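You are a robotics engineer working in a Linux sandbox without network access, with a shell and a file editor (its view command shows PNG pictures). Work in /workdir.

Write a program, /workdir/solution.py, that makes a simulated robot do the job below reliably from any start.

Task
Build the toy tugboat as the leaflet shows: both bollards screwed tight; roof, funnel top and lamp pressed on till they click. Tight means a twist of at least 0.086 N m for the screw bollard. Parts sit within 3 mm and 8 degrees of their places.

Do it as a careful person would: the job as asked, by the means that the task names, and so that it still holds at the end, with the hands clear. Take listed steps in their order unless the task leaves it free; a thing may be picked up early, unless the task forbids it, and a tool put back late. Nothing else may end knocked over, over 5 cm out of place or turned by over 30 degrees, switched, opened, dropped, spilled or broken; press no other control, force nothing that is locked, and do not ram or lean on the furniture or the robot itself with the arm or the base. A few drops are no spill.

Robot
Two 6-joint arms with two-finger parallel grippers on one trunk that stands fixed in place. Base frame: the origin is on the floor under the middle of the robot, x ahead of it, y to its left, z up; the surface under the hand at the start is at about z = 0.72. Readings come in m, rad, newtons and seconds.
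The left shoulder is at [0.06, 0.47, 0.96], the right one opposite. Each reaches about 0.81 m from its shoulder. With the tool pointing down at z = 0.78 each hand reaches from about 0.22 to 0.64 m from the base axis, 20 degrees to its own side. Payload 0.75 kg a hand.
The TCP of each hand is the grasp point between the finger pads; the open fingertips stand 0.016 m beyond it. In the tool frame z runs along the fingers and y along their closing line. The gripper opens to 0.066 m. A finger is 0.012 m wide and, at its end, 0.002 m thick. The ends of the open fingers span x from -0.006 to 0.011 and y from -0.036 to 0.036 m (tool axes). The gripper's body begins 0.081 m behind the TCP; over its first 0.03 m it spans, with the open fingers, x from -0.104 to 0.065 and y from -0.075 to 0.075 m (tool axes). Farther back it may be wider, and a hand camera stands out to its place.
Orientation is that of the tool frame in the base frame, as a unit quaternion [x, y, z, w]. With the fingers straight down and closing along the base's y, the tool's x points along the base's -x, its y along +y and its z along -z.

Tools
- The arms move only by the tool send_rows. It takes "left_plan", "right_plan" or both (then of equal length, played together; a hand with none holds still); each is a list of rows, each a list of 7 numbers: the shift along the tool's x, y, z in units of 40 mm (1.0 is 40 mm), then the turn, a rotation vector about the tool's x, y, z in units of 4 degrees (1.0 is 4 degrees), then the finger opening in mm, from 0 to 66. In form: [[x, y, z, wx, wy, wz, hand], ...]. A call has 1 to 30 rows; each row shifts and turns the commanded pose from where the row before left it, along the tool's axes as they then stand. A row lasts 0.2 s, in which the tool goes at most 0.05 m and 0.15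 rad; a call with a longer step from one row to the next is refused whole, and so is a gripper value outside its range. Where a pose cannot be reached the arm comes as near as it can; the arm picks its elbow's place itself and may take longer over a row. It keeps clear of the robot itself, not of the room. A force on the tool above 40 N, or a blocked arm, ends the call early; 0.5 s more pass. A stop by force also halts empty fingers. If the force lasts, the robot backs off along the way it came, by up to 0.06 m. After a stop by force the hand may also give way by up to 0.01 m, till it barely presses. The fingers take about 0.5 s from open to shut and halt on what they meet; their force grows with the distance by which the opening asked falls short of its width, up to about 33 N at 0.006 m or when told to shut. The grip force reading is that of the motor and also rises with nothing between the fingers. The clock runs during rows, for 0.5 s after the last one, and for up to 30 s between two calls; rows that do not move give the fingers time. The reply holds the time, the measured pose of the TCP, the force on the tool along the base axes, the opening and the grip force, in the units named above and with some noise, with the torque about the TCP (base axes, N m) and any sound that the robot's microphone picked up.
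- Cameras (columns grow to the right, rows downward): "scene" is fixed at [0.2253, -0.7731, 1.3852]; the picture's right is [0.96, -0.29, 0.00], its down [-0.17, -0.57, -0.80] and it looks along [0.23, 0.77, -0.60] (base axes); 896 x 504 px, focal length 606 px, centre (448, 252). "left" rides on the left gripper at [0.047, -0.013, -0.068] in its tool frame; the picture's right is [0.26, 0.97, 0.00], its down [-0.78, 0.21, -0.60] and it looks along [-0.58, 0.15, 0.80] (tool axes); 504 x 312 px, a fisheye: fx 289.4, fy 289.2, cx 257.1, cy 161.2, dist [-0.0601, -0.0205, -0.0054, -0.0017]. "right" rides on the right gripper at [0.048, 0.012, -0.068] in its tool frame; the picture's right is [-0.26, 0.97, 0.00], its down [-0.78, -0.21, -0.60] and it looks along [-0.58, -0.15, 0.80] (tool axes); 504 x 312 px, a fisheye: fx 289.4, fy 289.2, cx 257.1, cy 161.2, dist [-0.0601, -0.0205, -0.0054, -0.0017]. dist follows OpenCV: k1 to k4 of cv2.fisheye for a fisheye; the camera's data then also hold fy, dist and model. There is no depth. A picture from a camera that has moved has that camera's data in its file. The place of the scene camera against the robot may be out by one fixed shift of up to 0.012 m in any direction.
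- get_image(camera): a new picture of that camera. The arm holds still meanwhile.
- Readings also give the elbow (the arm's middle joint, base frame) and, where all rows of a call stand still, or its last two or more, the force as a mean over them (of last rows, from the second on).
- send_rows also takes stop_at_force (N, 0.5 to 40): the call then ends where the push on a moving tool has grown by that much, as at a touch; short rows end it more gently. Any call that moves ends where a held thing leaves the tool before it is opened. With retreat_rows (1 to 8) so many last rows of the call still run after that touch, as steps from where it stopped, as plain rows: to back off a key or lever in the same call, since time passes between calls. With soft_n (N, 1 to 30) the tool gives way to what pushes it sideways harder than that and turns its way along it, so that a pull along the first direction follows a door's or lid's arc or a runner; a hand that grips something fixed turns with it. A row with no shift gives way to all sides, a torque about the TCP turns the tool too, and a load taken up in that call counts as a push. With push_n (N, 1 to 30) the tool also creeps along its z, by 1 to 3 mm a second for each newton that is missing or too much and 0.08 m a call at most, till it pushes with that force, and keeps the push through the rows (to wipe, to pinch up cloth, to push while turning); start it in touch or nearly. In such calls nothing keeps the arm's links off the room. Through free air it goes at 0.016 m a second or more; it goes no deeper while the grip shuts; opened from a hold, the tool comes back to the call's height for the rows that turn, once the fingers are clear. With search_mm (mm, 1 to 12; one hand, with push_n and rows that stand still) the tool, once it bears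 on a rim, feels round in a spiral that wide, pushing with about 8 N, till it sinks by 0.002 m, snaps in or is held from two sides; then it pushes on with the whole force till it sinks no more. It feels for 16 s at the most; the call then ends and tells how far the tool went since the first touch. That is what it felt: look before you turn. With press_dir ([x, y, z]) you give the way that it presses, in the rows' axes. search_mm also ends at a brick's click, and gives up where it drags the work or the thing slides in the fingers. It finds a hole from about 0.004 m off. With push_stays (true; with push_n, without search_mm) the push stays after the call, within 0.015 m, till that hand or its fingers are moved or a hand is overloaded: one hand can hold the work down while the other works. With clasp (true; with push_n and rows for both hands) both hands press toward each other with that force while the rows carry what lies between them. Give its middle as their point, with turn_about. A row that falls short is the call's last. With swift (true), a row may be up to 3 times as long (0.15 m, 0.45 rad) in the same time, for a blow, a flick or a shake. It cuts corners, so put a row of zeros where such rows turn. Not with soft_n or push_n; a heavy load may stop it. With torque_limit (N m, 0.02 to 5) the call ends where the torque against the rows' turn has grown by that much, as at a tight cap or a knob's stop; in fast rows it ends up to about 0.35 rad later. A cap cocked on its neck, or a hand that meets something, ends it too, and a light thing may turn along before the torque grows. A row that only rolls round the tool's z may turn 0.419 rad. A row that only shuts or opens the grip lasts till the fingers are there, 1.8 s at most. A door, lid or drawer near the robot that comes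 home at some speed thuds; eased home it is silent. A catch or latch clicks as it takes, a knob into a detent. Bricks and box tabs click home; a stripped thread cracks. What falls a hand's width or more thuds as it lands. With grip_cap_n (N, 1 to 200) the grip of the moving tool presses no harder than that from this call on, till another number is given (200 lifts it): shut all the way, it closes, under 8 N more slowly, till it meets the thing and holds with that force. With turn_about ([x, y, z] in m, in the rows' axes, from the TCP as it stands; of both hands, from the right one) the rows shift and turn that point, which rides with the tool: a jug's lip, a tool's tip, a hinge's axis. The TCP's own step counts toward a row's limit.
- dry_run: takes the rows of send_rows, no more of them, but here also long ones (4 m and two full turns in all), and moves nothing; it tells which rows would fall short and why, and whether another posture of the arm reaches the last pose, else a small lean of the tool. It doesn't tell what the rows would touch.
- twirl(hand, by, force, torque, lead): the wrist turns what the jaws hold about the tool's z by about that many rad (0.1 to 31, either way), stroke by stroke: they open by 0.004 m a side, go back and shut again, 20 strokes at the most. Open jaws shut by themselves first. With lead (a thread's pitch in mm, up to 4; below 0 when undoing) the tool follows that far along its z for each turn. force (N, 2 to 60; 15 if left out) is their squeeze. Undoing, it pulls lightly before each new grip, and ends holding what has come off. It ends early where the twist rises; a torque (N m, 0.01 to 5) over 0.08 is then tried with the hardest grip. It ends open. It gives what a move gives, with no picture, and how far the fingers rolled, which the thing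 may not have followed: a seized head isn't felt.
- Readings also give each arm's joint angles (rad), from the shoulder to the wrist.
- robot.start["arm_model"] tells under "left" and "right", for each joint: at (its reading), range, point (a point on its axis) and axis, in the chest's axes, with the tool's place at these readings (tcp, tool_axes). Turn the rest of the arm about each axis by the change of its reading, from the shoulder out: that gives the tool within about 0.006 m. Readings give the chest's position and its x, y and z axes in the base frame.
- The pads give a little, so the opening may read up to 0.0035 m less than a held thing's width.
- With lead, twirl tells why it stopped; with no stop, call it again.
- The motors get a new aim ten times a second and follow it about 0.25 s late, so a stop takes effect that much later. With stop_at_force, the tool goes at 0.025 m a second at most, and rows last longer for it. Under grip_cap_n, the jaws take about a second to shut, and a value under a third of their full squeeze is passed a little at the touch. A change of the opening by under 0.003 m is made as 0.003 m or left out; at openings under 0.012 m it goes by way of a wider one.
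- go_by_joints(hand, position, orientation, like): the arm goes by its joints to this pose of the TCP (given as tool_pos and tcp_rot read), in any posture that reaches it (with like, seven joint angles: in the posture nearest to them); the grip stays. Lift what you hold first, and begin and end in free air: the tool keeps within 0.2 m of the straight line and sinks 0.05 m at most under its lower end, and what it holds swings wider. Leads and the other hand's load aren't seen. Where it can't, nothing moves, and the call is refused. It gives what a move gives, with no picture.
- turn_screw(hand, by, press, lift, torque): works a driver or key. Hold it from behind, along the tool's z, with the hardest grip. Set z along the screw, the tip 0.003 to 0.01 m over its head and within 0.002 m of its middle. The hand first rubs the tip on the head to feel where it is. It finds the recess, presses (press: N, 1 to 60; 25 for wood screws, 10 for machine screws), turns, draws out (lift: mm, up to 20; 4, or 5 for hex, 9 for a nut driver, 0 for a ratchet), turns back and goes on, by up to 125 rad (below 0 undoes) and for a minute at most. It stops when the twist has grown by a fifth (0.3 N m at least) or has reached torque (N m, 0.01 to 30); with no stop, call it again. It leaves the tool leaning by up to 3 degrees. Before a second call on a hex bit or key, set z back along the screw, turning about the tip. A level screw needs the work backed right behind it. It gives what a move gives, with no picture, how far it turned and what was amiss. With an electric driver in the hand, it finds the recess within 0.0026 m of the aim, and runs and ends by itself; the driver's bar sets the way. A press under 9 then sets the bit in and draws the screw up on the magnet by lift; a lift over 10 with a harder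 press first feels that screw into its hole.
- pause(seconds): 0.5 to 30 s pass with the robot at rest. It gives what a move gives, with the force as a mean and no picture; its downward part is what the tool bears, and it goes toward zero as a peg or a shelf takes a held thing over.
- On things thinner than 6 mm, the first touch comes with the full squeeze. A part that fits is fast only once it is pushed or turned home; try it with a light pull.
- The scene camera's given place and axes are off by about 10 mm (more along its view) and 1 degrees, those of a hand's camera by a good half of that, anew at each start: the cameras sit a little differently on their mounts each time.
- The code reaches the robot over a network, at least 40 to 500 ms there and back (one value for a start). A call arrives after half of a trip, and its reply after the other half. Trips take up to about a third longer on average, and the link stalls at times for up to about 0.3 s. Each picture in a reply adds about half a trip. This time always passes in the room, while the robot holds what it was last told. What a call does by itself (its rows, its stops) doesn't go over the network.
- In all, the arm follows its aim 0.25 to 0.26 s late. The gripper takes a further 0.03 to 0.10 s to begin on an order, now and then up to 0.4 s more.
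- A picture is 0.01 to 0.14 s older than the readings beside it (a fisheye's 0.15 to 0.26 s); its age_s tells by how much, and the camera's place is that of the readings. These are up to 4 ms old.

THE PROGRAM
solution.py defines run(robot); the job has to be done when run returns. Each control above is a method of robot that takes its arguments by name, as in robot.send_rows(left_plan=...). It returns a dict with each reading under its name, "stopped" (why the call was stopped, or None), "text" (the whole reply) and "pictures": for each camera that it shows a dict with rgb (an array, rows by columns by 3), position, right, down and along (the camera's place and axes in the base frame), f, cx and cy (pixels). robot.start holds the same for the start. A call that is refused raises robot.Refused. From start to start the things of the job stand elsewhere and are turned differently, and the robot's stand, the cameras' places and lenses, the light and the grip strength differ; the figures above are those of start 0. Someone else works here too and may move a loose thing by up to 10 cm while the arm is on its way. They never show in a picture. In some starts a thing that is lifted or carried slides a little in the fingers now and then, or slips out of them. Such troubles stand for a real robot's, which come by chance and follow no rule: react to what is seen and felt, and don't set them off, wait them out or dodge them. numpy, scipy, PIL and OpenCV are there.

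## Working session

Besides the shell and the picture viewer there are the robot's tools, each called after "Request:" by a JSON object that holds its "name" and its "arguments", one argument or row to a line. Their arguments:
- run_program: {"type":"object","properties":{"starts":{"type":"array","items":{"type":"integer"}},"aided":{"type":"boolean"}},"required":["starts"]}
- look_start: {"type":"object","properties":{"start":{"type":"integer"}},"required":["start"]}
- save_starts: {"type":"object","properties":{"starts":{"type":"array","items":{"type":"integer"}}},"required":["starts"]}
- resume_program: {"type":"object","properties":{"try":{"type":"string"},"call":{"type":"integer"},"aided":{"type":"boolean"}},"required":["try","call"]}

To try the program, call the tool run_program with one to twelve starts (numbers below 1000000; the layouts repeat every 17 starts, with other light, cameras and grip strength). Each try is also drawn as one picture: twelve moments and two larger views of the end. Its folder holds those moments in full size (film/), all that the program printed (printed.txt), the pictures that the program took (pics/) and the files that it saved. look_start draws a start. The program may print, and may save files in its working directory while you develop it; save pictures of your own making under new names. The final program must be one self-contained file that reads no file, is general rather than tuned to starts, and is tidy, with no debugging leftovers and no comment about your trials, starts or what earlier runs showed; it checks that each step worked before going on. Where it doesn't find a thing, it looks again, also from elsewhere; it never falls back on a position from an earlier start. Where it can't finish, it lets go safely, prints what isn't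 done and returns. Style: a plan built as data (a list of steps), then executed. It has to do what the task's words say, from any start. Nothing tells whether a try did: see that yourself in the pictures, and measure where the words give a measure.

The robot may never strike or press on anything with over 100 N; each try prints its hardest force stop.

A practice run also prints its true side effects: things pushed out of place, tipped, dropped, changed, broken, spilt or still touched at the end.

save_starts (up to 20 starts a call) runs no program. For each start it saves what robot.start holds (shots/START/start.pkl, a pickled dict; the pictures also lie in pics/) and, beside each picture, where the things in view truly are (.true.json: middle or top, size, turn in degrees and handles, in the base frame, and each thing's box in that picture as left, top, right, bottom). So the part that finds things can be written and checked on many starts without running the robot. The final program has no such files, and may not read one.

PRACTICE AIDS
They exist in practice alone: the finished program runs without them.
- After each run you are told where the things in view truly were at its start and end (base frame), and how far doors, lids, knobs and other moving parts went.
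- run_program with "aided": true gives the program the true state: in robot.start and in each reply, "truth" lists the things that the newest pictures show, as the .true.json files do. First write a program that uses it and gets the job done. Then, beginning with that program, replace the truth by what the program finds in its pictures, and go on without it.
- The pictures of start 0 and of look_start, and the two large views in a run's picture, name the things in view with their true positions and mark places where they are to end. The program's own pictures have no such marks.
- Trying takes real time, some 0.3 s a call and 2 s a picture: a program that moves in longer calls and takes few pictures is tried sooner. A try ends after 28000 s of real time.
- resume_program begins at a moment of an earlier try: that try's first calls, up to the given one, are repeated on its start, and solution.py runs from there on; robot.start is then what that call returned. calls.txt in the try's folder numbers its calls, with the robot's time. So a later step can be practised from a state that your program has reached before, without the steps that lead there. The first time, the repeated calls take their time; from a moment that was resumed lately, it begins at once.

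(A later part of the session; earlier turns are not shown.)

```bash
cd /workdir; ls -la . src dev runs | head -120; wc -l src/*.py dev/*.py
```

```text
.:
total 44
drwxr-xr-x  9 agent agent 4096 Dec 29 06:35 .
drwxr-xr-x 22 root  root  4096 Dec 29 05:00 ..
drwxr-xr-x  3 agent agent 4096 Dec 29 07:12 dev
-rw-r--r--  1 agent agent  842 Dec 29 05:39 mont.py
drwxr-xr-x  2 agent agent 4096 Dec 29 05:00 pics
drwxr-xr-x 22 agent agent 4096 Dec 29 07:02 runs
drwxr-xr-x 19 agent agent 4096 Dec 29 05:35 shots
-rw-r--r--  1 agent agent 1804 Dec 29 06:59 solution.py
drwxr-xr-x  3 agent agent 4096 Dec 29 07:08 src
drwxr-xr-x  3 agent agent 4096 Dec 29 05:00 start0
drwxr-xr-x  2 agent agent 4096 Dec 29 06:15 v

dev:
total 3720
drwxr-xr-x 3 agent agent    4096 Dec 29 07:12 .
drwxr-xr-x 9 agent agent    4096 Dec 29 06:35 ..
-rw-r--r-- 1 agent agent     278 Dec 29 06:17 M16.pkl
drwxr-xr-x 2 agent agent    4096 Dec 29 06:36 __pycache__
-rw-r--r-- 1 agent agent    3064 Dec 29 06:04 ba.py
-rw-r--r-- 1 agent agent    3868 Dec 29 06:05 ba2.py
-rw-r--r-- 1 agent agent   19121 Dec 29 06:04 cams0.pkl
-rw-r--r-- 1 agent agent 3603417 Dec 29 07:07 colours.pkl
-rw-r--r-- 1 agent agent    2268 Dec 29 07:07 data.py
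-rw-r--r-- 1 agent agent    1959 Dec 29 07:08 draw.py
-rw-r--r-- 1 agent agent    1313 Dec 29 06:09 ex.py
-rw-r--r-- 1 agent agent    1630 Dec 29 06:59 fake.py
-rw-r--r-- 1 agent agent     960 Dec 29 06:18 finger.pkl
lrwxrwxrwx 1 agent agent      13 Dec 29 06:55 geo.py -> ../src/geo.py
-rw-r--r-- 1 agent agent    2805 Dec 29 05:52 kin.py
-rw-r--r-- 1 agent agent     181 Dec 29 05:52 load.py
-rw-r--r-- 1 agent agent    4300 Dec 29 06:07 params.json
-rw-r--r-- 1 agent agent    6076 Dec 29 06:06 pm.py
-rw-r--r-- 1 agent agent     884 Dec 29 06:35 rec.py
-rw-r--r-- 1 agent agent   20664 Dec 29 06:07 state.pkl
-rw-r--r-- 1 agent agent    1155 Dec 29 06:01 t1.py
-rw-r--r-- 1 agent agent    1115 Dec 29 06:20 t10.py
-rw-r--r-- 1 agent agent     661 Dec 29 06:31 t11.py
-rw-r--r-- 1 agent agent    2110 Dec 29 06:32 t12.py
-rw-r--r-- 1 agent agent     922 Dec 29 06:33 t13.py
-rw-r--r-- 1 agent agent     741 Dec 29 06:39 t14.py
-rw-r--r-- 1 agent agent     402 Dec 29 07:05 t15.py
-rw-r--r-- 1 agent agent    1141 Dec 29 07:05 t16.py
-rw-r--r-- 1 agent agent    2419 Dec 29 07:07 t17.py
-rw-r--r-- 1 agent agent     485 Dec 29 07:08 t18.py
-rw-r--r-- 1 agent agent    1008 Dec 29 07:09 t19.py
-rw-r--r-- 1 agent agent    1438 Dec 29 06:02 t2.py
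-rw-r--r-- 1 agent agent    1554 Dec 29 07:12 t20.py
-rw-r--r-- 1 agent agent    2020 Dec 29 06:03 t3.py
-rw-r--r-- 1 agent agent    2473 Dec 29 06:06 t4.py
-rw-r--r-- 1 agent agent    1134 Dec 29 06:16 t5.py
-rw-r--r-- 1 agent agent     833 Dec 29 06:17 t6.py
-rw-r--r-- 1 agent agent    1671 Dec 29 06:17 t7.py
-rw-r--r-- 1 agent agent    1319 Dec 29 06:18 t8.py
-rw-r--r-- 1 agent agent    2997 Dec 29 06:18 t9.py
lrwxrwxrwx 1 agent agent      13 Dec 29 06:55 vis.py -> ../src/vis.py
-rw-r--r-- 1 agent agent    1419 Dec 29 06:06 zoom.py

runs:
total 88
drwxr-xr-x 22 agent agent 4096 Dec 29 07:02 .
drwxr-xr-x  9 agent agent 4096 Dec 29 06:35 ..
drwxr-xr-x  4 agent agent 4096 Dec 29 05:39 002_start0
drwxr-xr-x  4 agent agent 4096 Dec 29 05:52 003_start16
drwxr-xr-x  4 agent agent 4096 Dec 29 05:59 004_start16
drwxr-xr-x  4 agent agent 4096 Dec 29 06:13 005_start16
drwxr-xr-x  4 agent agent 4096 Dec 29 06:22 006_start3
drwxr-xr-x  4 agent agent 4096 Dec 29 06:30 007_start3
drwxr-xr-x  4 agent agent 4096 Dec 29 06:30 007_start8
drwxr-xr-x  4 agent agent 4096 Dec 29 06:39 008_start3
drwxr-xr-x  4 agent agent 4096 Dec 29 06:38 008_start8
drwxr-xr-x  4 agent agent 4096 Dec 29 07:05 010_start4
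drwxr-xr-x  4 agent agent 4096 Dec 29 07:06 011_start0
drwxr-xr-x  4 agent agent 4096 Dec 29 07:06 011_start1
drwxr-xr-x  4 agent agent 4096 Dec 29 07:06 011_start10
drwxr-xr-x  4 agent agent 4096 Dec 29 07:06 011_start11
drwxr-xr-x  4 agent agent 4096 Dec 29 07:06 011_start12
drwxr-xr-x  4 agent agent 4096 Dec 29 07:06 011_start15
drwxr-xr-x  4 agent agent 4096 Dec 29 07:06 011_start2
drwxr-xr-x  4 agent agent 4096 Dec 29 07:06 011_start5
drwxr-xr-x  4 agent agent 4096 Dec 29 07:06 011_start6
drwxr-xr-x  4 agent agent 4096 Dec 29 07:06 011_start7

src:
total 92
drwxr-xr-x 3 agent agent  4096 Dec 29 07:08 .
drwxr-xr-x 9 agent agent  4096 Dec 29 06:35 ..
drwxr-xr-x 2 agent agent  4096 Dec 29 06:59 __pycache__
-rw-r--r-- 1 agent agent 12401 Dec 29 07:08 arm.py
-rw-r--r-- 1 agent agent 10666 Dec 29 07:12 geo.py
-rw-r--r-- 1 agent agent  9398 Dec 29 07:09 parts.py
-rw-r--r-- 1 agent agent 16785 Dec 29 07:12 scene.py
-rw-r--r-- 1 agent agent  6735 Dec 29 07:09 space.py
-rw-r--r-- 1 agent agent  9421 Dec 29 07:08 vis.py
   240 src/arm.py
   247 src/geo.py
   189 src/parts.py
   271 src/scene.py
   127 src/space.py
   173 src/vis.py
    43 dev/ba.py
    71 dev/ba2.py
    41 dev/data.py
    33 dev/draw.py
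    24 dev/ex.py
    24 dev/fake.py
   247 dev/geo.py
    55 dev/kin.py
     4 dev/load.py
   105 dev/pm.py
    20 dev/rec.py
    19 dev/t1.py
    18 dev/t10.py
    10 dev/t11.py
    39 dev/t12.py
    14 dev/t13.py
    11 dev/t14.py
     8 dev/t15.py
    15 dev/t16.py
    32 dev/t17.py
     8 dev/t18.py
    16 dev/t19.py
    22 dev/t2.py
    22 dev/t20.py
    35 dev/t3.py
    38 dev/t4.py
    17 dev/t5.py
    12 dev/t6.py
    20 dev/t7.py
    19 dev/t8.py
    41 dev/t9.py
   173 dev/vis.py
    20 dev/zoom.py
  2523 total
```

```bash
cd /workdir; cat src/geo.py src/vis.py
```

```text
import cv2
import numpy as np
from scipy.spatial.transform import Rotation

# ---------------------------------------------------------------- rigid motions

MM = 0.001
UP = np.array([0.0, 0.0, 1.0])


def rot_x(a):
    c, s = np.cos(a), np.sin(a)
    return np.array([[1, 0, 0], [0, c, -s], [0, s, c]])


def rot_y(a):
    c, s = np.cos(a), np.sin(a)
    return np.array([[c, 0, s], [0, 1, 0], [-s, 0, c]])


def rot_z(a):
    c, s = np.cos(a), np.sin(a)
    return np.array([[c, -s, 0], [s, c, 0], [0, 0, 1]])


def rot_of(vector):
    return cv2.Rodrigues(np.asarray(vector, float))[0]


def vector_of(rot):
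    skew = np.array([rot[2, 1] - rot[1, 2], rot[0, 2] - rot[2, 0], rot[1, 0] - rot[0, 1]]) / 2
    sine, cosine = np.linalg.norm(skew), (np.trace(rot) - 1) / 2
    if cosine < -0.9:
        return Rotation.from_matrix(rot).as_rotvec()
    return skew * (np.arctan2(sine, cosine) / sine if sine > 1e-12 else 1.0)


def frame(position=(0, 0, 0), rot=None):
    pose = np.eye(4)
    pose[:3, 3] = position
    if rot is not None:
        pose[:3, :3] = rot
    return pose


def inverse(pose):
    return frame(-pose[:3, :3].T @ pose[:3, 3], pose[:3, :3].T)


def carry(pose, points):
    return np.asarray(points) @ pose[:3, :3].T + pose[:3, 3]


def nudge(step):
    """The pose of a shift (first three numbers) and a turn (last three)."""
    return frame(step[:3], rot_of(step[3:6]))


def step_of(pose):
    return np.concatenate([pose[:3, 3], vector_of(pose[:3, :3])])


def shifted(pose, by):
    return frame(pose[:3, 3] + by, pose[:3, :3])


def unit(vectors):
    vectors = np.asarray(vectors, float)
    return vectors / np.maximum(np.linalg.norm(vectors, axis=-1, keepdims=True), 1e-12)


def wrap(angle, period=2 * np.pi):
    return (angle + period / 2) % period - period / 2


def heading(pose):
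    return np.arctan2(pose[1, 0], pose[0, 0])


def lean(pose):
    return np.arccos(np.clip(pose[2, 2], -1, 1))


def cross(a, b):
    return np.stack([a[..., 1] * b[..., 2] - a[..., 2] * b[..., 1], a[..., 2] * b[..., 0] - a[..., 0] * b[..., 2],
                     a[..., 0] * b[..., 1] - a[..., 1] * b[..., 0]], -1)


# ---------------------------------------------------------------- shapes

class Shape:
    """A rigid body made of coloured four-cornered faces; it is built in millimetres."""

    def __init__(self):
        self.vertices, self.quads, self.colours, self.smooth, self.marks = [], [], [], [], []

    def loft(self, rings, colours, caps=(True, True), smooth=False):
        """Skin a sequence of counter-clockwise rings of points, given from the bottom up."""
        count, base = len(rings[0]), len(self.vertices)
        if not isinstance(colours, list):
            colours = [colours] * max(len(rings) - 1, 1)
        for ring in rings:
            self.vertices.extend(ring)
        for k in range(len(rings) - 1):
            low, high = base + k * count, base + (k + 1) * count
            for i in range(count):
                j = (i + 1) % count
                self._face([low + i, low + j, high + j, high + i], colours[k], smooth)
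        if caps[0]:
            self._fan([base + i for i in range(count)][::-1], colours[0])
        if caps[1]:
            self._fan([base + (len(rings) - 1) * count + i for i in range(count)], colours[-1])
        return self

    def _face(self, quad, colour, smooth=False):
        self.quads.append(quad)
        self.colours.append(colour)
        self.smooth.append(smooth)

    def _fan(self, loop, colour):
        for i in range(1, len(loop) - 1, 2):
            self._face([loop[0], loop[i], loop[i + 1], loop[min(i + 2, len(loop) - 1)]], colour)

    def prism(self, outline, low, high, colour, at=None):
        rings = [np.column_stack([outline, np.full(len(outline), z)]) for z in (low, high)]
        return self.loft(rings if at is None else [carry(at, ring) for ring in rings], colour)

    def box(self, x, y, z, colour, at=None):
        return self.prism([(x[0], y[0]), (x[1], y[0]), (x[1], y[1]), (x[0], y[1])], z[0], z[1], colour, at)

    def turned(self, profile, colours, at=None, caps=(True, True), sides=24, smooth=False):
        """A body of revolution about z, from (radius, height) pairs."""
        angles = np.arange(sides) * 2 * np.pi / sides
        grow = 1 + (np.pi / sides) ** 2 / 3
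        rings = [np.column_stack([r * grow * np.cos(angles), r * grow * np.sin(angles), np.full(sides, z)])
                 for r, z in profile]
        return self.loft(rings if at is None else [carry(at, ring) for ring in rings], colours, caps, smooth)

    def tube(self, inner, outer, low, high, colour, at=None):
        profile = [(inner, low), (outer, low), (outer, high), (inner, high), (inner, low)]
        return self.turned(profile, colour, at, caps=(False, False))

    def patch(self, outline, at, colour):
        """A flat print on the plane z = 0 of the frame `at`."""
        return self.loft([carry(at, np.column_stack([outline, np.full(len(outline), 0.03)]))], colour, (False, True))

    def done(self):
        self.vertices = np.array(self.vertices, float) * MM
        self.quads, self.smooth = np.array(self.quads), np.array(self.smooth)
        self.paints = np.array([HUE_OF.get(c, -1) for c in self.colours])
        self.colours = np.array([PAINTS[c] for c in self.colours], np.float32)
        corners = self.vertices[self.quads]
        self.normals = unit(cross(corners[:, 2] - corners[:, 0], corners[:, 3] - corners[:, 1]))
        self.low, self.high = self.vertices.min(0), self.vertices.max(0)
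        self.middle = (self.low + self.high) / 2
        self.radius = np.linalg.norm(self.vertices - self.middle, axis=1).max()
        twin = np.unique(np.round(self.vertices, 7), axis=0, return_index=True, return_inverse=True)
        same = twin[1][twin[2].ravel()]
        faces_at = {}
        for face, quad in enumerate(same[self.quads]):
            for a, b in zip(quad, np.roll(quad, -1)):
                if a != b:
                    faces_at.setdefault((min(a, b), max(a, b)), []).append(face)
        self.edges = np.array(list(faces_at))
        self.beside = np.array([(faces[0], faces[-1]) for faces in faces_at.values()])
        a, b = self.beside.T
        bent = (self.normals[a] * self.normals[b]).sum(1) < np.cos(np.radians(28))
        self.sharp = (a == b) | (bent & ~(self.smooth[a] & self.smooth[b])) | (self.colours[a] != self.colours[b]).any(1)
        return self

    def skin(self, spacing):
        """Points all over the surface, about `spacing` apart."""
        points = []
        for a, b, c, d in self.vertices[self.quads]:
            u, v = (np.linspace(0, 1, int(max(np.linalg.norm(p - q), np.linalg.norm(r - s)) / spacing + 1.8))[:, None, None]
                    for p, q, r, s in ((a, b, d, c), (a, d, b, c)))
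            near, far = a + (b - a) * u, d + (c - d) * u
            points.append((near + (far - near) * v.reshape(1, -1, 1)).reshape(-1, 3))
        points = np.concatenate(points)
        return points[np.unique(np.round(points / (0.7 * spacing)), axis=0, return_index=True)[1]]

    def cast(self, eye, rays):
        """Distance and face of the first hit of each ray from `eye` (inf and -1 for none)."""
        depth, which = np.full(len(rays), np.inf), np.full(len(rays), -1)
        towards = self.middle - eye
        along = rays @ towards
        near = np.flatnonzero((towards @ towards - np.maximum(along, 0) ** 2) < self.radius ** 2 * 1.01)
        corners = self.vertices[self.quads] - eye
        offset = (corners[:, 0] * self.normals).sum(1)
        front = np.flatnonzero(offset < 0)
        if not len(near) or not len(front):
            return depth, which
        corners = corners[front]
        walls = unit(cross(np.roll(corners, -1, 1), corners)).astype(np.float32).transpose(1, 2, 0)
        for start in range(0, len(near), 4000):
            chunk = near[start:start + 4000]
            some = rays[chunk].astype(np.float32)
            inside = some @ walls[0] >= -1e-6
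            for wall in walls[1:]:
                inside &= some @ wall >= -1e-6
            ray, face = np.nonzero(inside)
            ray, face = chunk[ray], front[face]
            reach = offset[face] / np.minimum((rays[ray] * self.normals[face]).sum(1), -1e-9)
            order = np.argsort(-reach)
            depth[ray[order]], which[ray[order]] = reach[order], face[order]
        return depth, which

    def outline(self, eye, spacing):
        """Points on the creases and contours that face `eye`, `spacing` radians apart, as (edge, fraction)."""
        front = ((eye - self.vertices[self.quads[:, 0]]) * self.normals).sum(1) > 0
        a, b = front[self.beside.T]
        shown = np.flatnonzero((self.sharp & (a | b)) | (a != b))
        ends = self.vertices[self.edges[shown]] - eye
        span = np.linalg.norm(unit(ends[:, 0]) - unit(ends[:, 1]), axis=1) / spacing
        total = np.cumsum(span)
        marks = np.arange(0.5, total[-1], 1.0) if len(total) else np.zeros(0)
        index = np.searchsorted(total, marks)
        return shown[index], 1 - (total[index] - marks) / np.maximum(span[index], 1e-9)

    def on_edges(self, edge, fraction):
        a, b = self.vertices[self.edges[edge, 0]], self.vertices[self.edges[edge, 1]]
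        return a + (b - a) * fraction[:, None], unit(b - a)


PAINTS = {
    "red": (175, 45, 48), "tan": (205, 175, 120), "white": (215, 210, 205), "blue": (62, 105, 180),
    "yellow": (220, 180, 40), "black": (52, 50, 52), "steel": (125, 125, 130), "brown": (110, 72, 48),
    "orange": (225, 115, 45), "amber": (235, 160, 65), "green": (75, 150, 60), "teal": (68, 108, 108),
    "glass": (40, 75, 95), "table": (200, 196, 192), "finger": (36, 35, 35), "hoop": (35, 35, 35),
    "hole": (45, 55, 55), "brass": (170, 135, 55),
}


# How each paint shows in a picture that is balanced on the board: mean and spread of the
# log brightness, of log red over green and of log blue over green.
HUES = {
    "teal": (4.53, 0.24, -0.42, 0.06, 0.0, 0.035), "red": (4.15, 0.45, 0.95, 0.33, 0.0, 0.07),
    "tan": (4.95, 0.3, 0.04, 0.05, -0.36, 0.07), "white": (5.2, 0.28, -0.11, 0.04, -0.04, 0.03),
    "steel": (4.92, 0.17, -0.135, 0.04, 0.0, 0.028), "black": (4.0, 0.36, -0.13, 0.08, -0.01, 0.04),
    "brown": (4.3, 0.25, 0.2, 0.07, -0.29, 0.08), "orange": (4.75, 0.32, 0.4, 0.14, -0.65, 0.22),
    "yellow": (4.5, 0.45, 0.07, 0.06, -1.3, 0.38), "blue": (4.4, 0.45, -0.55, 0.14, 0.42, 0.09),
    "green": (4.15, 0.45, -0.6, 0.14, -0.68, 0.22),
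}
HUE_OF = {name: k for k, name in enumerate(HUES)}
HUE_OF["amber"] = HUE_OF["orange"]
ALIKE = np.eye(len(HUES), dtype=np.float32)
ALIKE[3:5, 3:5] = (1, 0.3), (0.8, 1.2)
from geo import *
# ---------------------------------------------------------------- pictures

class Picture:
    """One picture of a hand camera with its fisheye lens."""

    def __init__(self, data):
        self.soft = cv2.GaussianBlur(data["rgb"].astype(np.float32), (0, 0), 0.6)
        self.size = np.array(self.soft.shape[1::-1])
        self.odds = None
        self.focal = np.array([data["f"], data["fy"]])
        self.centre = np.array([data["cx"], data["cy"]])
        self.dist = np.array(data["dist"])
        self.given = frame(data["position"], Rotation.from_matrix(
            np.column_stack([data["right"], data["down"], data["along"]])).as_matrix())
        self.angles = np.linspace(0, 1.35, 600)
        self.bent = self._bend(self.angles)

    def _bend(self, angle):
        k, square = self.dist, angle * angle
        return angle * (1 + square * (k[0] + square * (k[1] + square * (k[2] + square * k[3]))))

    def project(self, points):
        """Pixels of points given in the camera's frame."""
        off_axis = np.maximum(np.hypot(points[..., 0], points[..., 1]), 1e-9)
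        angle = np.arctan2(off_axis, points[..., 2])
        bent = np.where(angle < 1.3, self._bend(np.minimum(angle, 1.3)), angle)
        return self.centre + self.focal * points[..., :2] * (bent / off_axis)[..., None]

    def rays(self, pixels):
        flat = (np.asarray(pixels, float) - self.centre) / self.focal
        bent = np.maximum(np.linalg.norm(flat, axis=-1), 1e-9)
        angle = np.interp(bent, self.bent, self.angles)
        return np.concatenate([flat * (np.sin(angle) / bent)[..., None], np.cos(angle)[..., None]], -1)

    def holds(self, pixels, margin=2.0):
        framed = ((pixels >= margin) & (pixels <= self.size - 1 - margin)).all(-1)
        return framed & (np.linalg.norm((pixels - self.centre) / self.focal, axis=-1) < 0.93)

    def colours(self, pixels):
        pixels = np.asarray(pixels, np.float32)
        flat = pixels.reshape(-1, 2)
        padded = np.zeros((-(-len(flat) // 256) * 256 + 256, 2), np.float32)
        padded[:len(flat)] = flat
        found = cv2.remap(self.soft, padded.reshape(-1, 256, 2), None, cv2.INTER_CUBIC, borderMode=cv2.BORDER_REPLICATE)
        return found.reshape(-1, 3)[:len(flat)].reshape(pixels.shape[:-1] + (3,))

    def board_colour(self):
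        """The colour in which the board shows, or None if too little of it does."""
        pixels = self.soft[::3, ::3].reshape(-1, 3)
        tint = np.log(pixels[:, ::2] + 8) - np.log(pixels[:, 1:2] + 8)
        board = (tint[:, 0] < -0.14) & (np.abs(tint[:, 1]) < 0.16) & (pixels[:, 1] > 50)
        if board.mean() < 0.02:
            return None
        board = (np.abs(tint - np.median(tint[board], 0)).max(1) < 0.07) & (pixels[:, 1] > 50)
        return np.median(pixels[board], 0)

    def sort_hues(self, board):
        """Work out for every other pixel how likely each paint is."""
        logs = np.log(cv2.resize(self.soft, None, fx=0.5, fy=0.5, interpolation=cv2.INTER_AREA) * (PAINTS["teal"] / board) + 8)
        features = np.stack([logs.mean(2), logs[..., 0] - logs[..., 1], logs[..., 2] - logs[..., 1]], -1)[:, :, None]
        table = np.array(list(HUES.values()), np.float32)
        distance = (((features.astype(np.float32) - table[:, 0::2]) / table[:, 1::2]) ** 2).sum(3)
        odds = (1 + distance / 8) ** -5.5 / table[:, 1::2].prod(1) ** 0.5
        self.odds = (255 * odds / (odds.sum(2, keepdims=True) + 0.02)).astype(np.uint8)

    def hues(self, pixels):
        cell = np.clip((pixels + 0.5) / 2, 0, self.size // 2 - 1).astype(int)
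        return self.odds[cell[..., 1], cell[..., 0]]


def render(camera, bodies, rays):
    """Depth, body index, shaded colour and hue that a camera would see along its rays; bodies are (shape, pose)."""
    depth, owner, hue = np.full(len(rays), np.inf), np.full(len(rays), -1), np.full(len(rays), -1)
    colour = np.tile(np.array(PAINTS["table"], np.float32), (len(rays), 1))
    for index, (shape, pose) in enumerate(bodies):
        local = inverse(pose) @ camera
        reach, face = shape.cast(local[:3, 3], rays @ local[:3, :3].T)
        nearer = np.flatnonzero(reach < depth)
        upward = shape.normals[face[nearer]] @ pose[2, :3]
        depth[nearer], owner[nearer], hue[nearer] = reach[nearer], index, shape.paints[face[nearer]]
        colour[nearer] = shape.colours[face[nearer]] * (0.72 + 0.28 * upward)[:, None]
    return depth, owner, colour, hue


class Edges:
    """Points on the visible edges of one body in one picture, and where the picture shows them."""

    def __init__(self, **fields):
        self.__dict__.update(fields)

    def only(self, keep):
        return Edges(**{k: v[keep] if isinstance(v, np.ndarray) else v for k, v in self.__dict__.items()})


def expected_edges(picture, camera, bodies, wanted, spacing=4.0, guard=None):
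    """For each wanted body, its edges that should show, with the colour step expected across them."""
    found = []
    for index in wanted:
        shape, pose = bodies[index]
        local = inverse(camera) @ pose
        edge, fraction = shape.outline(inverse(local)[:3, 3], spacing / picture.focal[0])
        points, tangents = shape.on_edges(edge, fraction)
        seen = carry(local, points)
        pixels = picture.project(seen)
        along = unit(picture.project(carry(local, points + tangents * 1e-4)) - pixels)
        edges = Edges(body=index, edge=edge, fraction=fraction, points=points, pixels=pixels,
                      normals=along[:, ::-1] * (1, -1), depth=np.linalg.norm(seen, axis=1))
        keep = picture.holds(pixels, 3.0) & (seen[:, 2] > 0)
        if guard is not None:
            cell = np.clip(np.round(pixels).astype(int), 0, picture.size - 1)
            keep &= ~guard[cell[:, 1], cell[:, 0]]
        found.append(edges.only(keep))
    if not found:
        return []
    probes = np.concatenate([e.pixels[:, None] + e.normals[:, None] * np.array([-1.3, -0.25, 0.25, 1.3])[:, None]
                             for e in found])
    depth, owner, colour, _ = render(camera, bodies, picture.rays(probes.reshape(-1, 2)))
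    depth, owner, colour = depth.reshape(-1, 4), owner.reshape(-1, 4), colour.reshape(-1, 4, 3)
    start = 0
    for k, edges in enumerate(found):
        part = slice(start, start + len(edges.depth))
        start = part.stop
        beyond, mine = depth[part] - edges.depth[:, None], owner[part] == edges.body
        slack = 0.0008 + 0.012 * edges.depth[:, None]
        touching = (mine & (np.abs(beyond) < 2 * slack))[:, 1:3].any(1)
        open_view = (beyond[:, 1:3].max(1) > -0.5 * slack[:, 0]) & ((beyond > -slack) | mine).all(1)
        gap = np.clip(np.minimum(beyond[:, 2], 1) - np.minimum(beyond[:, 1], 1), -0.008, 0.008) / 0.008
        gap = np.where(np.abs(gap) > 0.3, gap, 0)[:, None]
        before, after = colour[part, 0] * (1 + 0.2 * np.minimum(gap, 0)), colour[part, 3] * (1 - 0.2 * np.maximum(gap, 0))
        edges.step, edges.border = after - before, mine[:, 0] != mine[:, 3]
        plain = (np.abs(colour[part, 0] - colour[part, 1]).max(1) < 25) & (np.abs(colour[part, 2] - colour[part, 3]).max(1) < 25)
        edges.plain = plain
        found[k] = edges.only(touching & open_view & (np.linalg.norm(edges.step, axis=1) > 14))
    return found


def match_edges(picture, edges, reach):
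    """Search across each expected edge for the colour step that suits it best."""
    steps = np.arange(-reach - 1.0, reach + 1.01, 0.5)
    lines = edges.pixels[:, None] + edges.normals[:, None] * steps[:, None]
    side = edges.normals[:, None, ::-1] * (1, -1)
    profile = (picture.colours(lines - side) + picture.colours(lines) + picture.colours(lines + side)) / 3
    slope = profile[:, 2:] - profile[:, :-2]
    steps = steps[1:-1]
    way = unit(edges.step)[:, None]
    rise = (slope * way).sum(2)
    stray = np.linalg.norm(slope - rise[..., None] * way, axis=2)
    peak = np.zeros_like(rise, bool)
    peak[:, 1:-1] = (rise[:, 1:-1] >= rise[:, :-2]) & (rise[:, 1:-1] > rise[:, 2:])
    due = np.linalg.norm(edges.step, axis=1)[:, None] * 0.3
    merit = np.minimum(rise - 0.5 * stray, due + 0.2 * rise) * np.exp(-0.5 * (steps / (0.8 * reach)) ** 2)
    merit = np.where(peak & picture.holds(lines[:, 1:-1], 1.0), merit, -1)
    best = np.clip(merit.argmax(1), 1, len(steps) - 2)
    row = np.arange(len(best))
    low, top, high = rise[row, best - 1], rise[row, best], rise[row, best + 1]
    offset = steps[best] + 0.25 * np.clip((low - high) / np.minimum(low - 2 * top + high, -1e-6), -1, 1)
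    edges.offset = offset
    edges.target = edges.pixels + edges.normals * offset[:, None]
    edges.weight = np.where((merit[row, best] > 0) & (top > np.maximum(2.0, 0.2 * due[:, 0])), top ** 2 / (top ** 2 + 64), 0)
    edges.weight *= np.where(edges.plain, 1, 0.4)
    return edges


def edge_terms(picture, local, edges, scale):
    """Residuals in pixels, their derivatives by a small motion of the body in its own frame, and robust weights."""
    seen = carry(local, edges.points)
    pixels = picture.project(seen)
    miss = ((pixels - edges.target) * edges.normals).sum(1)
    slope = np.stack([((picture.project(seen + 1e-6 * axis) - pixels) * edges.normals).sum(1) / 1e-6
                      for axis in local[:3, :3].T], 1)
    weight = edges.weight / (1 + (miss / scale) ** 2) ** 2
    return miss, np.hstack([slope, cross(edges.points, slope)]), weight
```

```bash
cd /workdir; cat src/parts.py
```

```text
from geo import *
# ---------------------------------------------------------------- the kit (millimetres; x points to the bow)

BOARD_TOP, TABLE_TOP = 0.728, 0.7205
QUARTER = np.pi / 2
ROUND = 24


def spot(x=0.0, y=0.0, z=0.0, rot=None):
    return frame((x, y, z), rot)


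def mirrored(half):
    return np.array([(x, -y) for x, y in half] + list(half[::-1]))


def oblong(length, width):
    return mirrored([(-length, width), (length, width)])


def polygon(radius, sides=20):
    angles = (np.arange(sides) + 0.5) * 2 * np.pi / sides
    return radius * np.column_stack([np.cos(angles), np.sin(angles)])


def level(outline, z):
    return np.column_stack([outline, np.full(len(outline), z)])


def inset(outline, by):
    inward = unit(np.roll(outline, -1, 0) - outline)[:, ::-1] * (-1, 1)
    before = np.roll(inward, 1, 0)
    return outline + by * (inward + before) / (1 + (inward * before).sum(1))[:, None]


def wall(quarter, out, along=0.0, z=0.0):
    """A frame on an upright wall that faces so many quarter turns from the bow."""
    return frame(rot=rot_z(quarter * QUARTER)) @ spot(out, along, z, np.array([[0, 0, 1.0], [1, 0, 0], [0, 1, 0]]))


STUDS, HOLES, POCKETS = (-109.5, 104.0), (-109.0, 105.0), (-45.6, 19.3)
RIM, FLOOR, DECK, CABIN, HOUSE, ROOF, RING = 43.4, 18.2, 5.9, 35.3, 30.1, 10.6, 13.6
POST, CUP, PEG, FORK = -26.1, (71.1, 29.0), (-75.8, 35.2), (-165.6, 0.0, 35.6)


def hull_shape():
    rim = mirrored([(-135.3, 48.1), (-117.0, 57.3), (26.8, 57.3), (63.1, 52.9), (93.2, 43.1), (118.2, 26.5), (133.5, 7.4)])
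    shape = Shape().loft([level(rim * (0.894, 0.786), 0), level(rim, RIM), level(inset(rim, 4.2), RIM),
                          level(inset(rim, 7.1), FLOOR)], "red")
    for x in STUDS:
        shape.turned([(6.9, FLOOR), (6.9, 43.8)], "red", spot(x))
        shape.turned([(4.0, 43.8), (4.0, 62.0), (3.0, 63.9)], "white", spot(x))
    for x in POCKETS:
        walls = ((17.7, FLOOR), (17.7, 22.6), (14.8, 22.6), (14.8, FLOOR))
        shape.loft([level(oblong(half, half) + (x, 0), z) for half, z in walls], "red", (False, False))
    for y in ((-31.4, -23.7), (23.7, 31.4)):
        shape.box((-177.4, -130.3), y, (22.0, 32.1), "red")
        shape.box((-177.4, -169.9), y, (32.1, 42.3), "red").box((-161.3, -153.8), y, (32.1, 42.3), "red")
    return shape


def deck_shape():
    rim = mirrored([(-135.1, 48.2), (-119.2, 57.7), (27.9, 57.7), (64.8, 53.1), (95.1, 43.0), (120.0, 26.0), (135.1, 7.0)])
    shape = Shape().prism(rim, 0, DECK, "tan").box((-45.0, 45.3), (-23.1, 23.1), (DECK, 18.5), "tan")
    for x in HOLES:
        shape.patch(polygon(4.56), spot(x, 0, DECK), "hole")
    for side in (-1, 1):
        shape.turned([(6.87, DECK), (6.87, 17.0)], "tan", spot(PEG[0], side * PEG[1]))
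        shape.tube(10.46, 13.45, DECK, 12.3, "tan", spot(CUP[0], side * CUP[1]))
    return shape


def cabin_shape():
    shape = Shape().loft([level(oblong(49.85, 27.85), z) for z in (0, 14.4, CABIN)], ["blue", "white"])
    shape.box((10.8, 43.1), (-19.1, 19.1), (CABIN, 42.5), "white")
    shape.turned([(5.75, CABIN), (5.75, 77.6), (4.5, 77.6), (4.5, 85.3), (3.0, 86.8)], "white", spot(POST))
    for quarter in (1, 3):
        for along in (-33.9, -11.3, 11.3, 33.9):
            shape.patch(polygon(5.87), wall(quarter, 27.85, along, 24.85), "glass")
    return shape


def house_shape():
    shape = Shape().box((-21, 21), (-23.9, 23.9), (0, HOUSE), "yellow").box((-18.4, 18.4), (-21.35, 21.35), (HOUSE, 35.4), "yellow")
    for quarter in range(4):
        out, middle, half = (23.9, 9.25, 7.57) if quarter % 2 else (21.0, 10.6, 8.65)
        for along in (-middle, middle):
            shape.patch(oblong(half, 6.05), wall(quarter, out, along, 21.9), "glass")
    return shape


def life_ring_shape():
    corners = ((12.8, 3.2), (12.8, 8.3), (11.2, 8.3), (11.2, 3.2))
    profile = [(r + 3.2 * np.sin(a), z - 3.2 * np.cos(a))
               for k, (r, z) in enumerate(corners) for a in (k + np.array([0, 0.5, 1])) * QUARTER]
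    return Shape().turned(profile + profile[:1], "orange", caps=(False, False), smooth=True)


def lamp_shape():
    dome = [(7.27, 8.7)] + [(7.27 * np.cos(a), 13.1 + 7.3 * np.sin(a)) for a in np.linspace(0, 1.4, 6)]
    return Shape().turned([(7.1, 0), (7.1, 8.7)], "orange").turned(dome, "amber", smooth=True)


def wheel_shape():
    shape, axle = Shape(), spot(rot=rot_x(QUARTER))
    for low in (-22.6, 19.4):
        shape.prism(polygon(25.0, 8), low, low + 3.2, "yellow", axle)
    for low in (-32.8, 22.6):
        shape.turned([(3.5, low), (3.5, low + 10.2)], "white", axle)
    for k in range(4):
        shape.box((-24.5, 24.5), (-19.4, 19.4), (-1, 1), "yellow", spot(rot=rot_y((k + 0.5) * np.pi / 4)))
    return shape


def finger_shape(side):
    """A finger in the tool's frame, with the hand shut."""
    rings = []
    for z, front in ((-81, 19.2), (-59, 19.1), (-57, 23.6), (-54, 25.8), (-51, 27.0), (-48, 27.1), (-45, 26.4),
                     (-42, 24.2), (-38, 19.3), (15.88, 8.55)):
        back = 15.8 - z
        low, inner, outer = -1.36 - 0.358 * min(back, 68), 0.1 * min(back, 73) - 0.05, 1.81 + 0.442 * back if z > -40 else 27.07
        near, far = sorted((side * inner, side * outer))
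        rings.append(np.array([(low, near, z), (front, near, z), (front, far, z), (low, far, z)]))
    return Shape().loft(rings, "finger").done()


FINGERS = {side: finger_shape(side) for side in (-1, 1)}


class Pinch:
    """Where a part may be held: the point between the pads, the headings of the closing line, and the width there."""

    def __init__(self, point, width, headings=(0,), toll=0.0):
        self.point, self.width, self.headings, self.toll = np.array(point) * MM, width * MM, np.radians(headings), toll


class Kind:
    """A sort of part: its shape, how often it repeats in a turn, its pinches and the ways it can lie."""

    def __init__(self, name, shape, repeats=1, pinches=(), tumbles=(), flips=False):
        self.name, self.shape, self.repeats, self.pinches = name, shape.done(), repeats, pinches
        self.twins = [frame(rot=rot_z(k * 2 * np.pi / repeats)) for k in range(repeats)]
        if flips:
            self.twins += [twin @ frame(UP * self.shape.high[2], rot_x(np.pi)) for twin in self.twins]
        self.rests = [frame(-UP * (self.shape.vertices @ turn[2]).min(), turn) for turn in (np.eye(3), *tumbles)]


class Part:
    def __init__(self, kind, pose):
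        self.kind, self.shape, self.pose, self.fitted = kind, kind.shape, pose, False

    @property
    def middle(self):
        return carry(self.pose, self.shape.middle)


ON_SIDE, ON_EDGE, OVER = rot_y(QUARTER), rot_x(QUARTER), rot_y(np.pi)
ANY_WAY = range(0, 360, 15)

BOARD = Kind("board", Shape().box((-349.2, 349.2), (-179.1, 179.1), (-7.6, 0), "teal"), 2)
HULL = Kind("hull", hull_shape())
DECK_PLATE = Kind("deck", deck_shape(), 1, [Pinch((-6, 0, 12.5), 46.2, (0, 180))])
WEIGHT = Kind("ballast weight", Shape().box((-13.85, 13.85), (-13.85, 13.85), (0, 19.3), "steel"), 4,
              [Pinch((0, 0, 12), 27.7)], [ON_SIDE], True)
BOLLARD = Kind("bollard", Shape().turned([(8.5, 0), (8.5, 7.45), (12.57, 7.45), (12.57, 17.8), (8.6, 19), (2, 20)], "black"),
               ROUND, [Pinch((0, 0, 12.8), 25.1)], [ON_SIDE, OVER])
BARREL = Kind("barrel", Shape().turned([(9.7, z) for z in (0, 7.3, 9.9, 17.6, 20.2, 27.5)],
                                       ["brown", "hoop", "brown", "hoop", "brown"]),
              ROUND, [Pinch((0, 0, 17), 19.4)], [ON_SIDE], True)
LIFE_RING = Kind("life ring", life_ring_shape(), ROUND, [Pinch((0, 0, 6.5), 32.0)], [], True)
CABIN_BOX = Kind("cabin", cabin_shape(), 1, [Pinch((0, 0, 24), 55.7, (0, 180)), Pinch((POST, 0, 56), 11.5, ANY_WAY, 3.0)], [ON_EDGE])
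RED_RING, WHITE_RING = (Kind(f"{paint} funnel ring", Shape().tube(6.5, 14.8, 0, RING, paint), ROUND,
                             [Pinch((0, 0, 7.5), 29.6)], [ON_SIDE], True) for paint in ("red", "white"))
FUNNEL_TOP = Kind("funnel top", Shape().turned([(15.77, 0), (15.77, 16.6), (12.5, 16.6), (12.5, 12.4)], "black"),
                  ROUND, [Pinch((0, 0, 9), 31.5)], [ON_SIDE, OVER])
WHEELHOUSE = Kind("wheelhouse", house_shape(), 2, [Pinch((0, 0, 21), 47.8), Pinch((0, 0, 21), 42.0, (90,))], [ON_SIDE, ON_EDGE, OVER])
ROOF_PLATE = Kind("roof", Shape().box((-22.8, 22.8), (-25.75, 25.75), (0, ROOF), "blue").tube(7.3, 10.6, ROOF, 22.3, "blue"), 2,
                  [Pinch((0, 0, 6.5), 51.5), Pinch((0, 0, 6.5), 45.6, (90,)), Pinch((0, 0, 17.5), 21.2, ANY_WAY[:12], 3.0)], [OVER])
MAST = Kind("mast", Shape().turned([(7, 0), (7, 26), (3.64, 26), (3.64, 57.2), (2.24, 57.2), (2.24, 65.2), (1, 66.7)], "white"),
            ROUND, [Pinch((0, 0, 19.5), 14.0)], [ON_SIDE])
PENNANT = Kind("pennant", Shape().tube(4.15, 7, 0, 17.6, "green").prism([(6.5, 0.3), (31.7, 9), (6.5, 17.5)], -1, 1, "green",
                                                                      spot(rot=ON_EDGE)),
               1, [Pinch((0, 0, 9.5), 14.0, (0, 180)), Pinch((0, 0, 9.5), 14.0, (-20, 20, 160, 200), 1.0)],
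               [rot_y(0.19) @ ON_EDGE], True)
LAMP = Kind("lamp", lamp_shape(), ROUND, [Pinch((0, 0, 9.5), 14.4)], [ON_SIDE])
WHEEL = Kind("paddle wheel", wheel_shape(), 2, [Pinch((0, 0, 15), 45.2)])

KIT = [CABIN_BOX, WHEEL, WHEELHOUSE, ROOF_PLATE, WEIGHT, WEIGHT, FUNNEL_TOP, RED_RING, RED_RING, WHITE_RING, LIFE_RING,
       LIFE_RING, BARREL, BARREL, BOLLARD, BOLLARD, MAST, PENNANT, LAMP]
```

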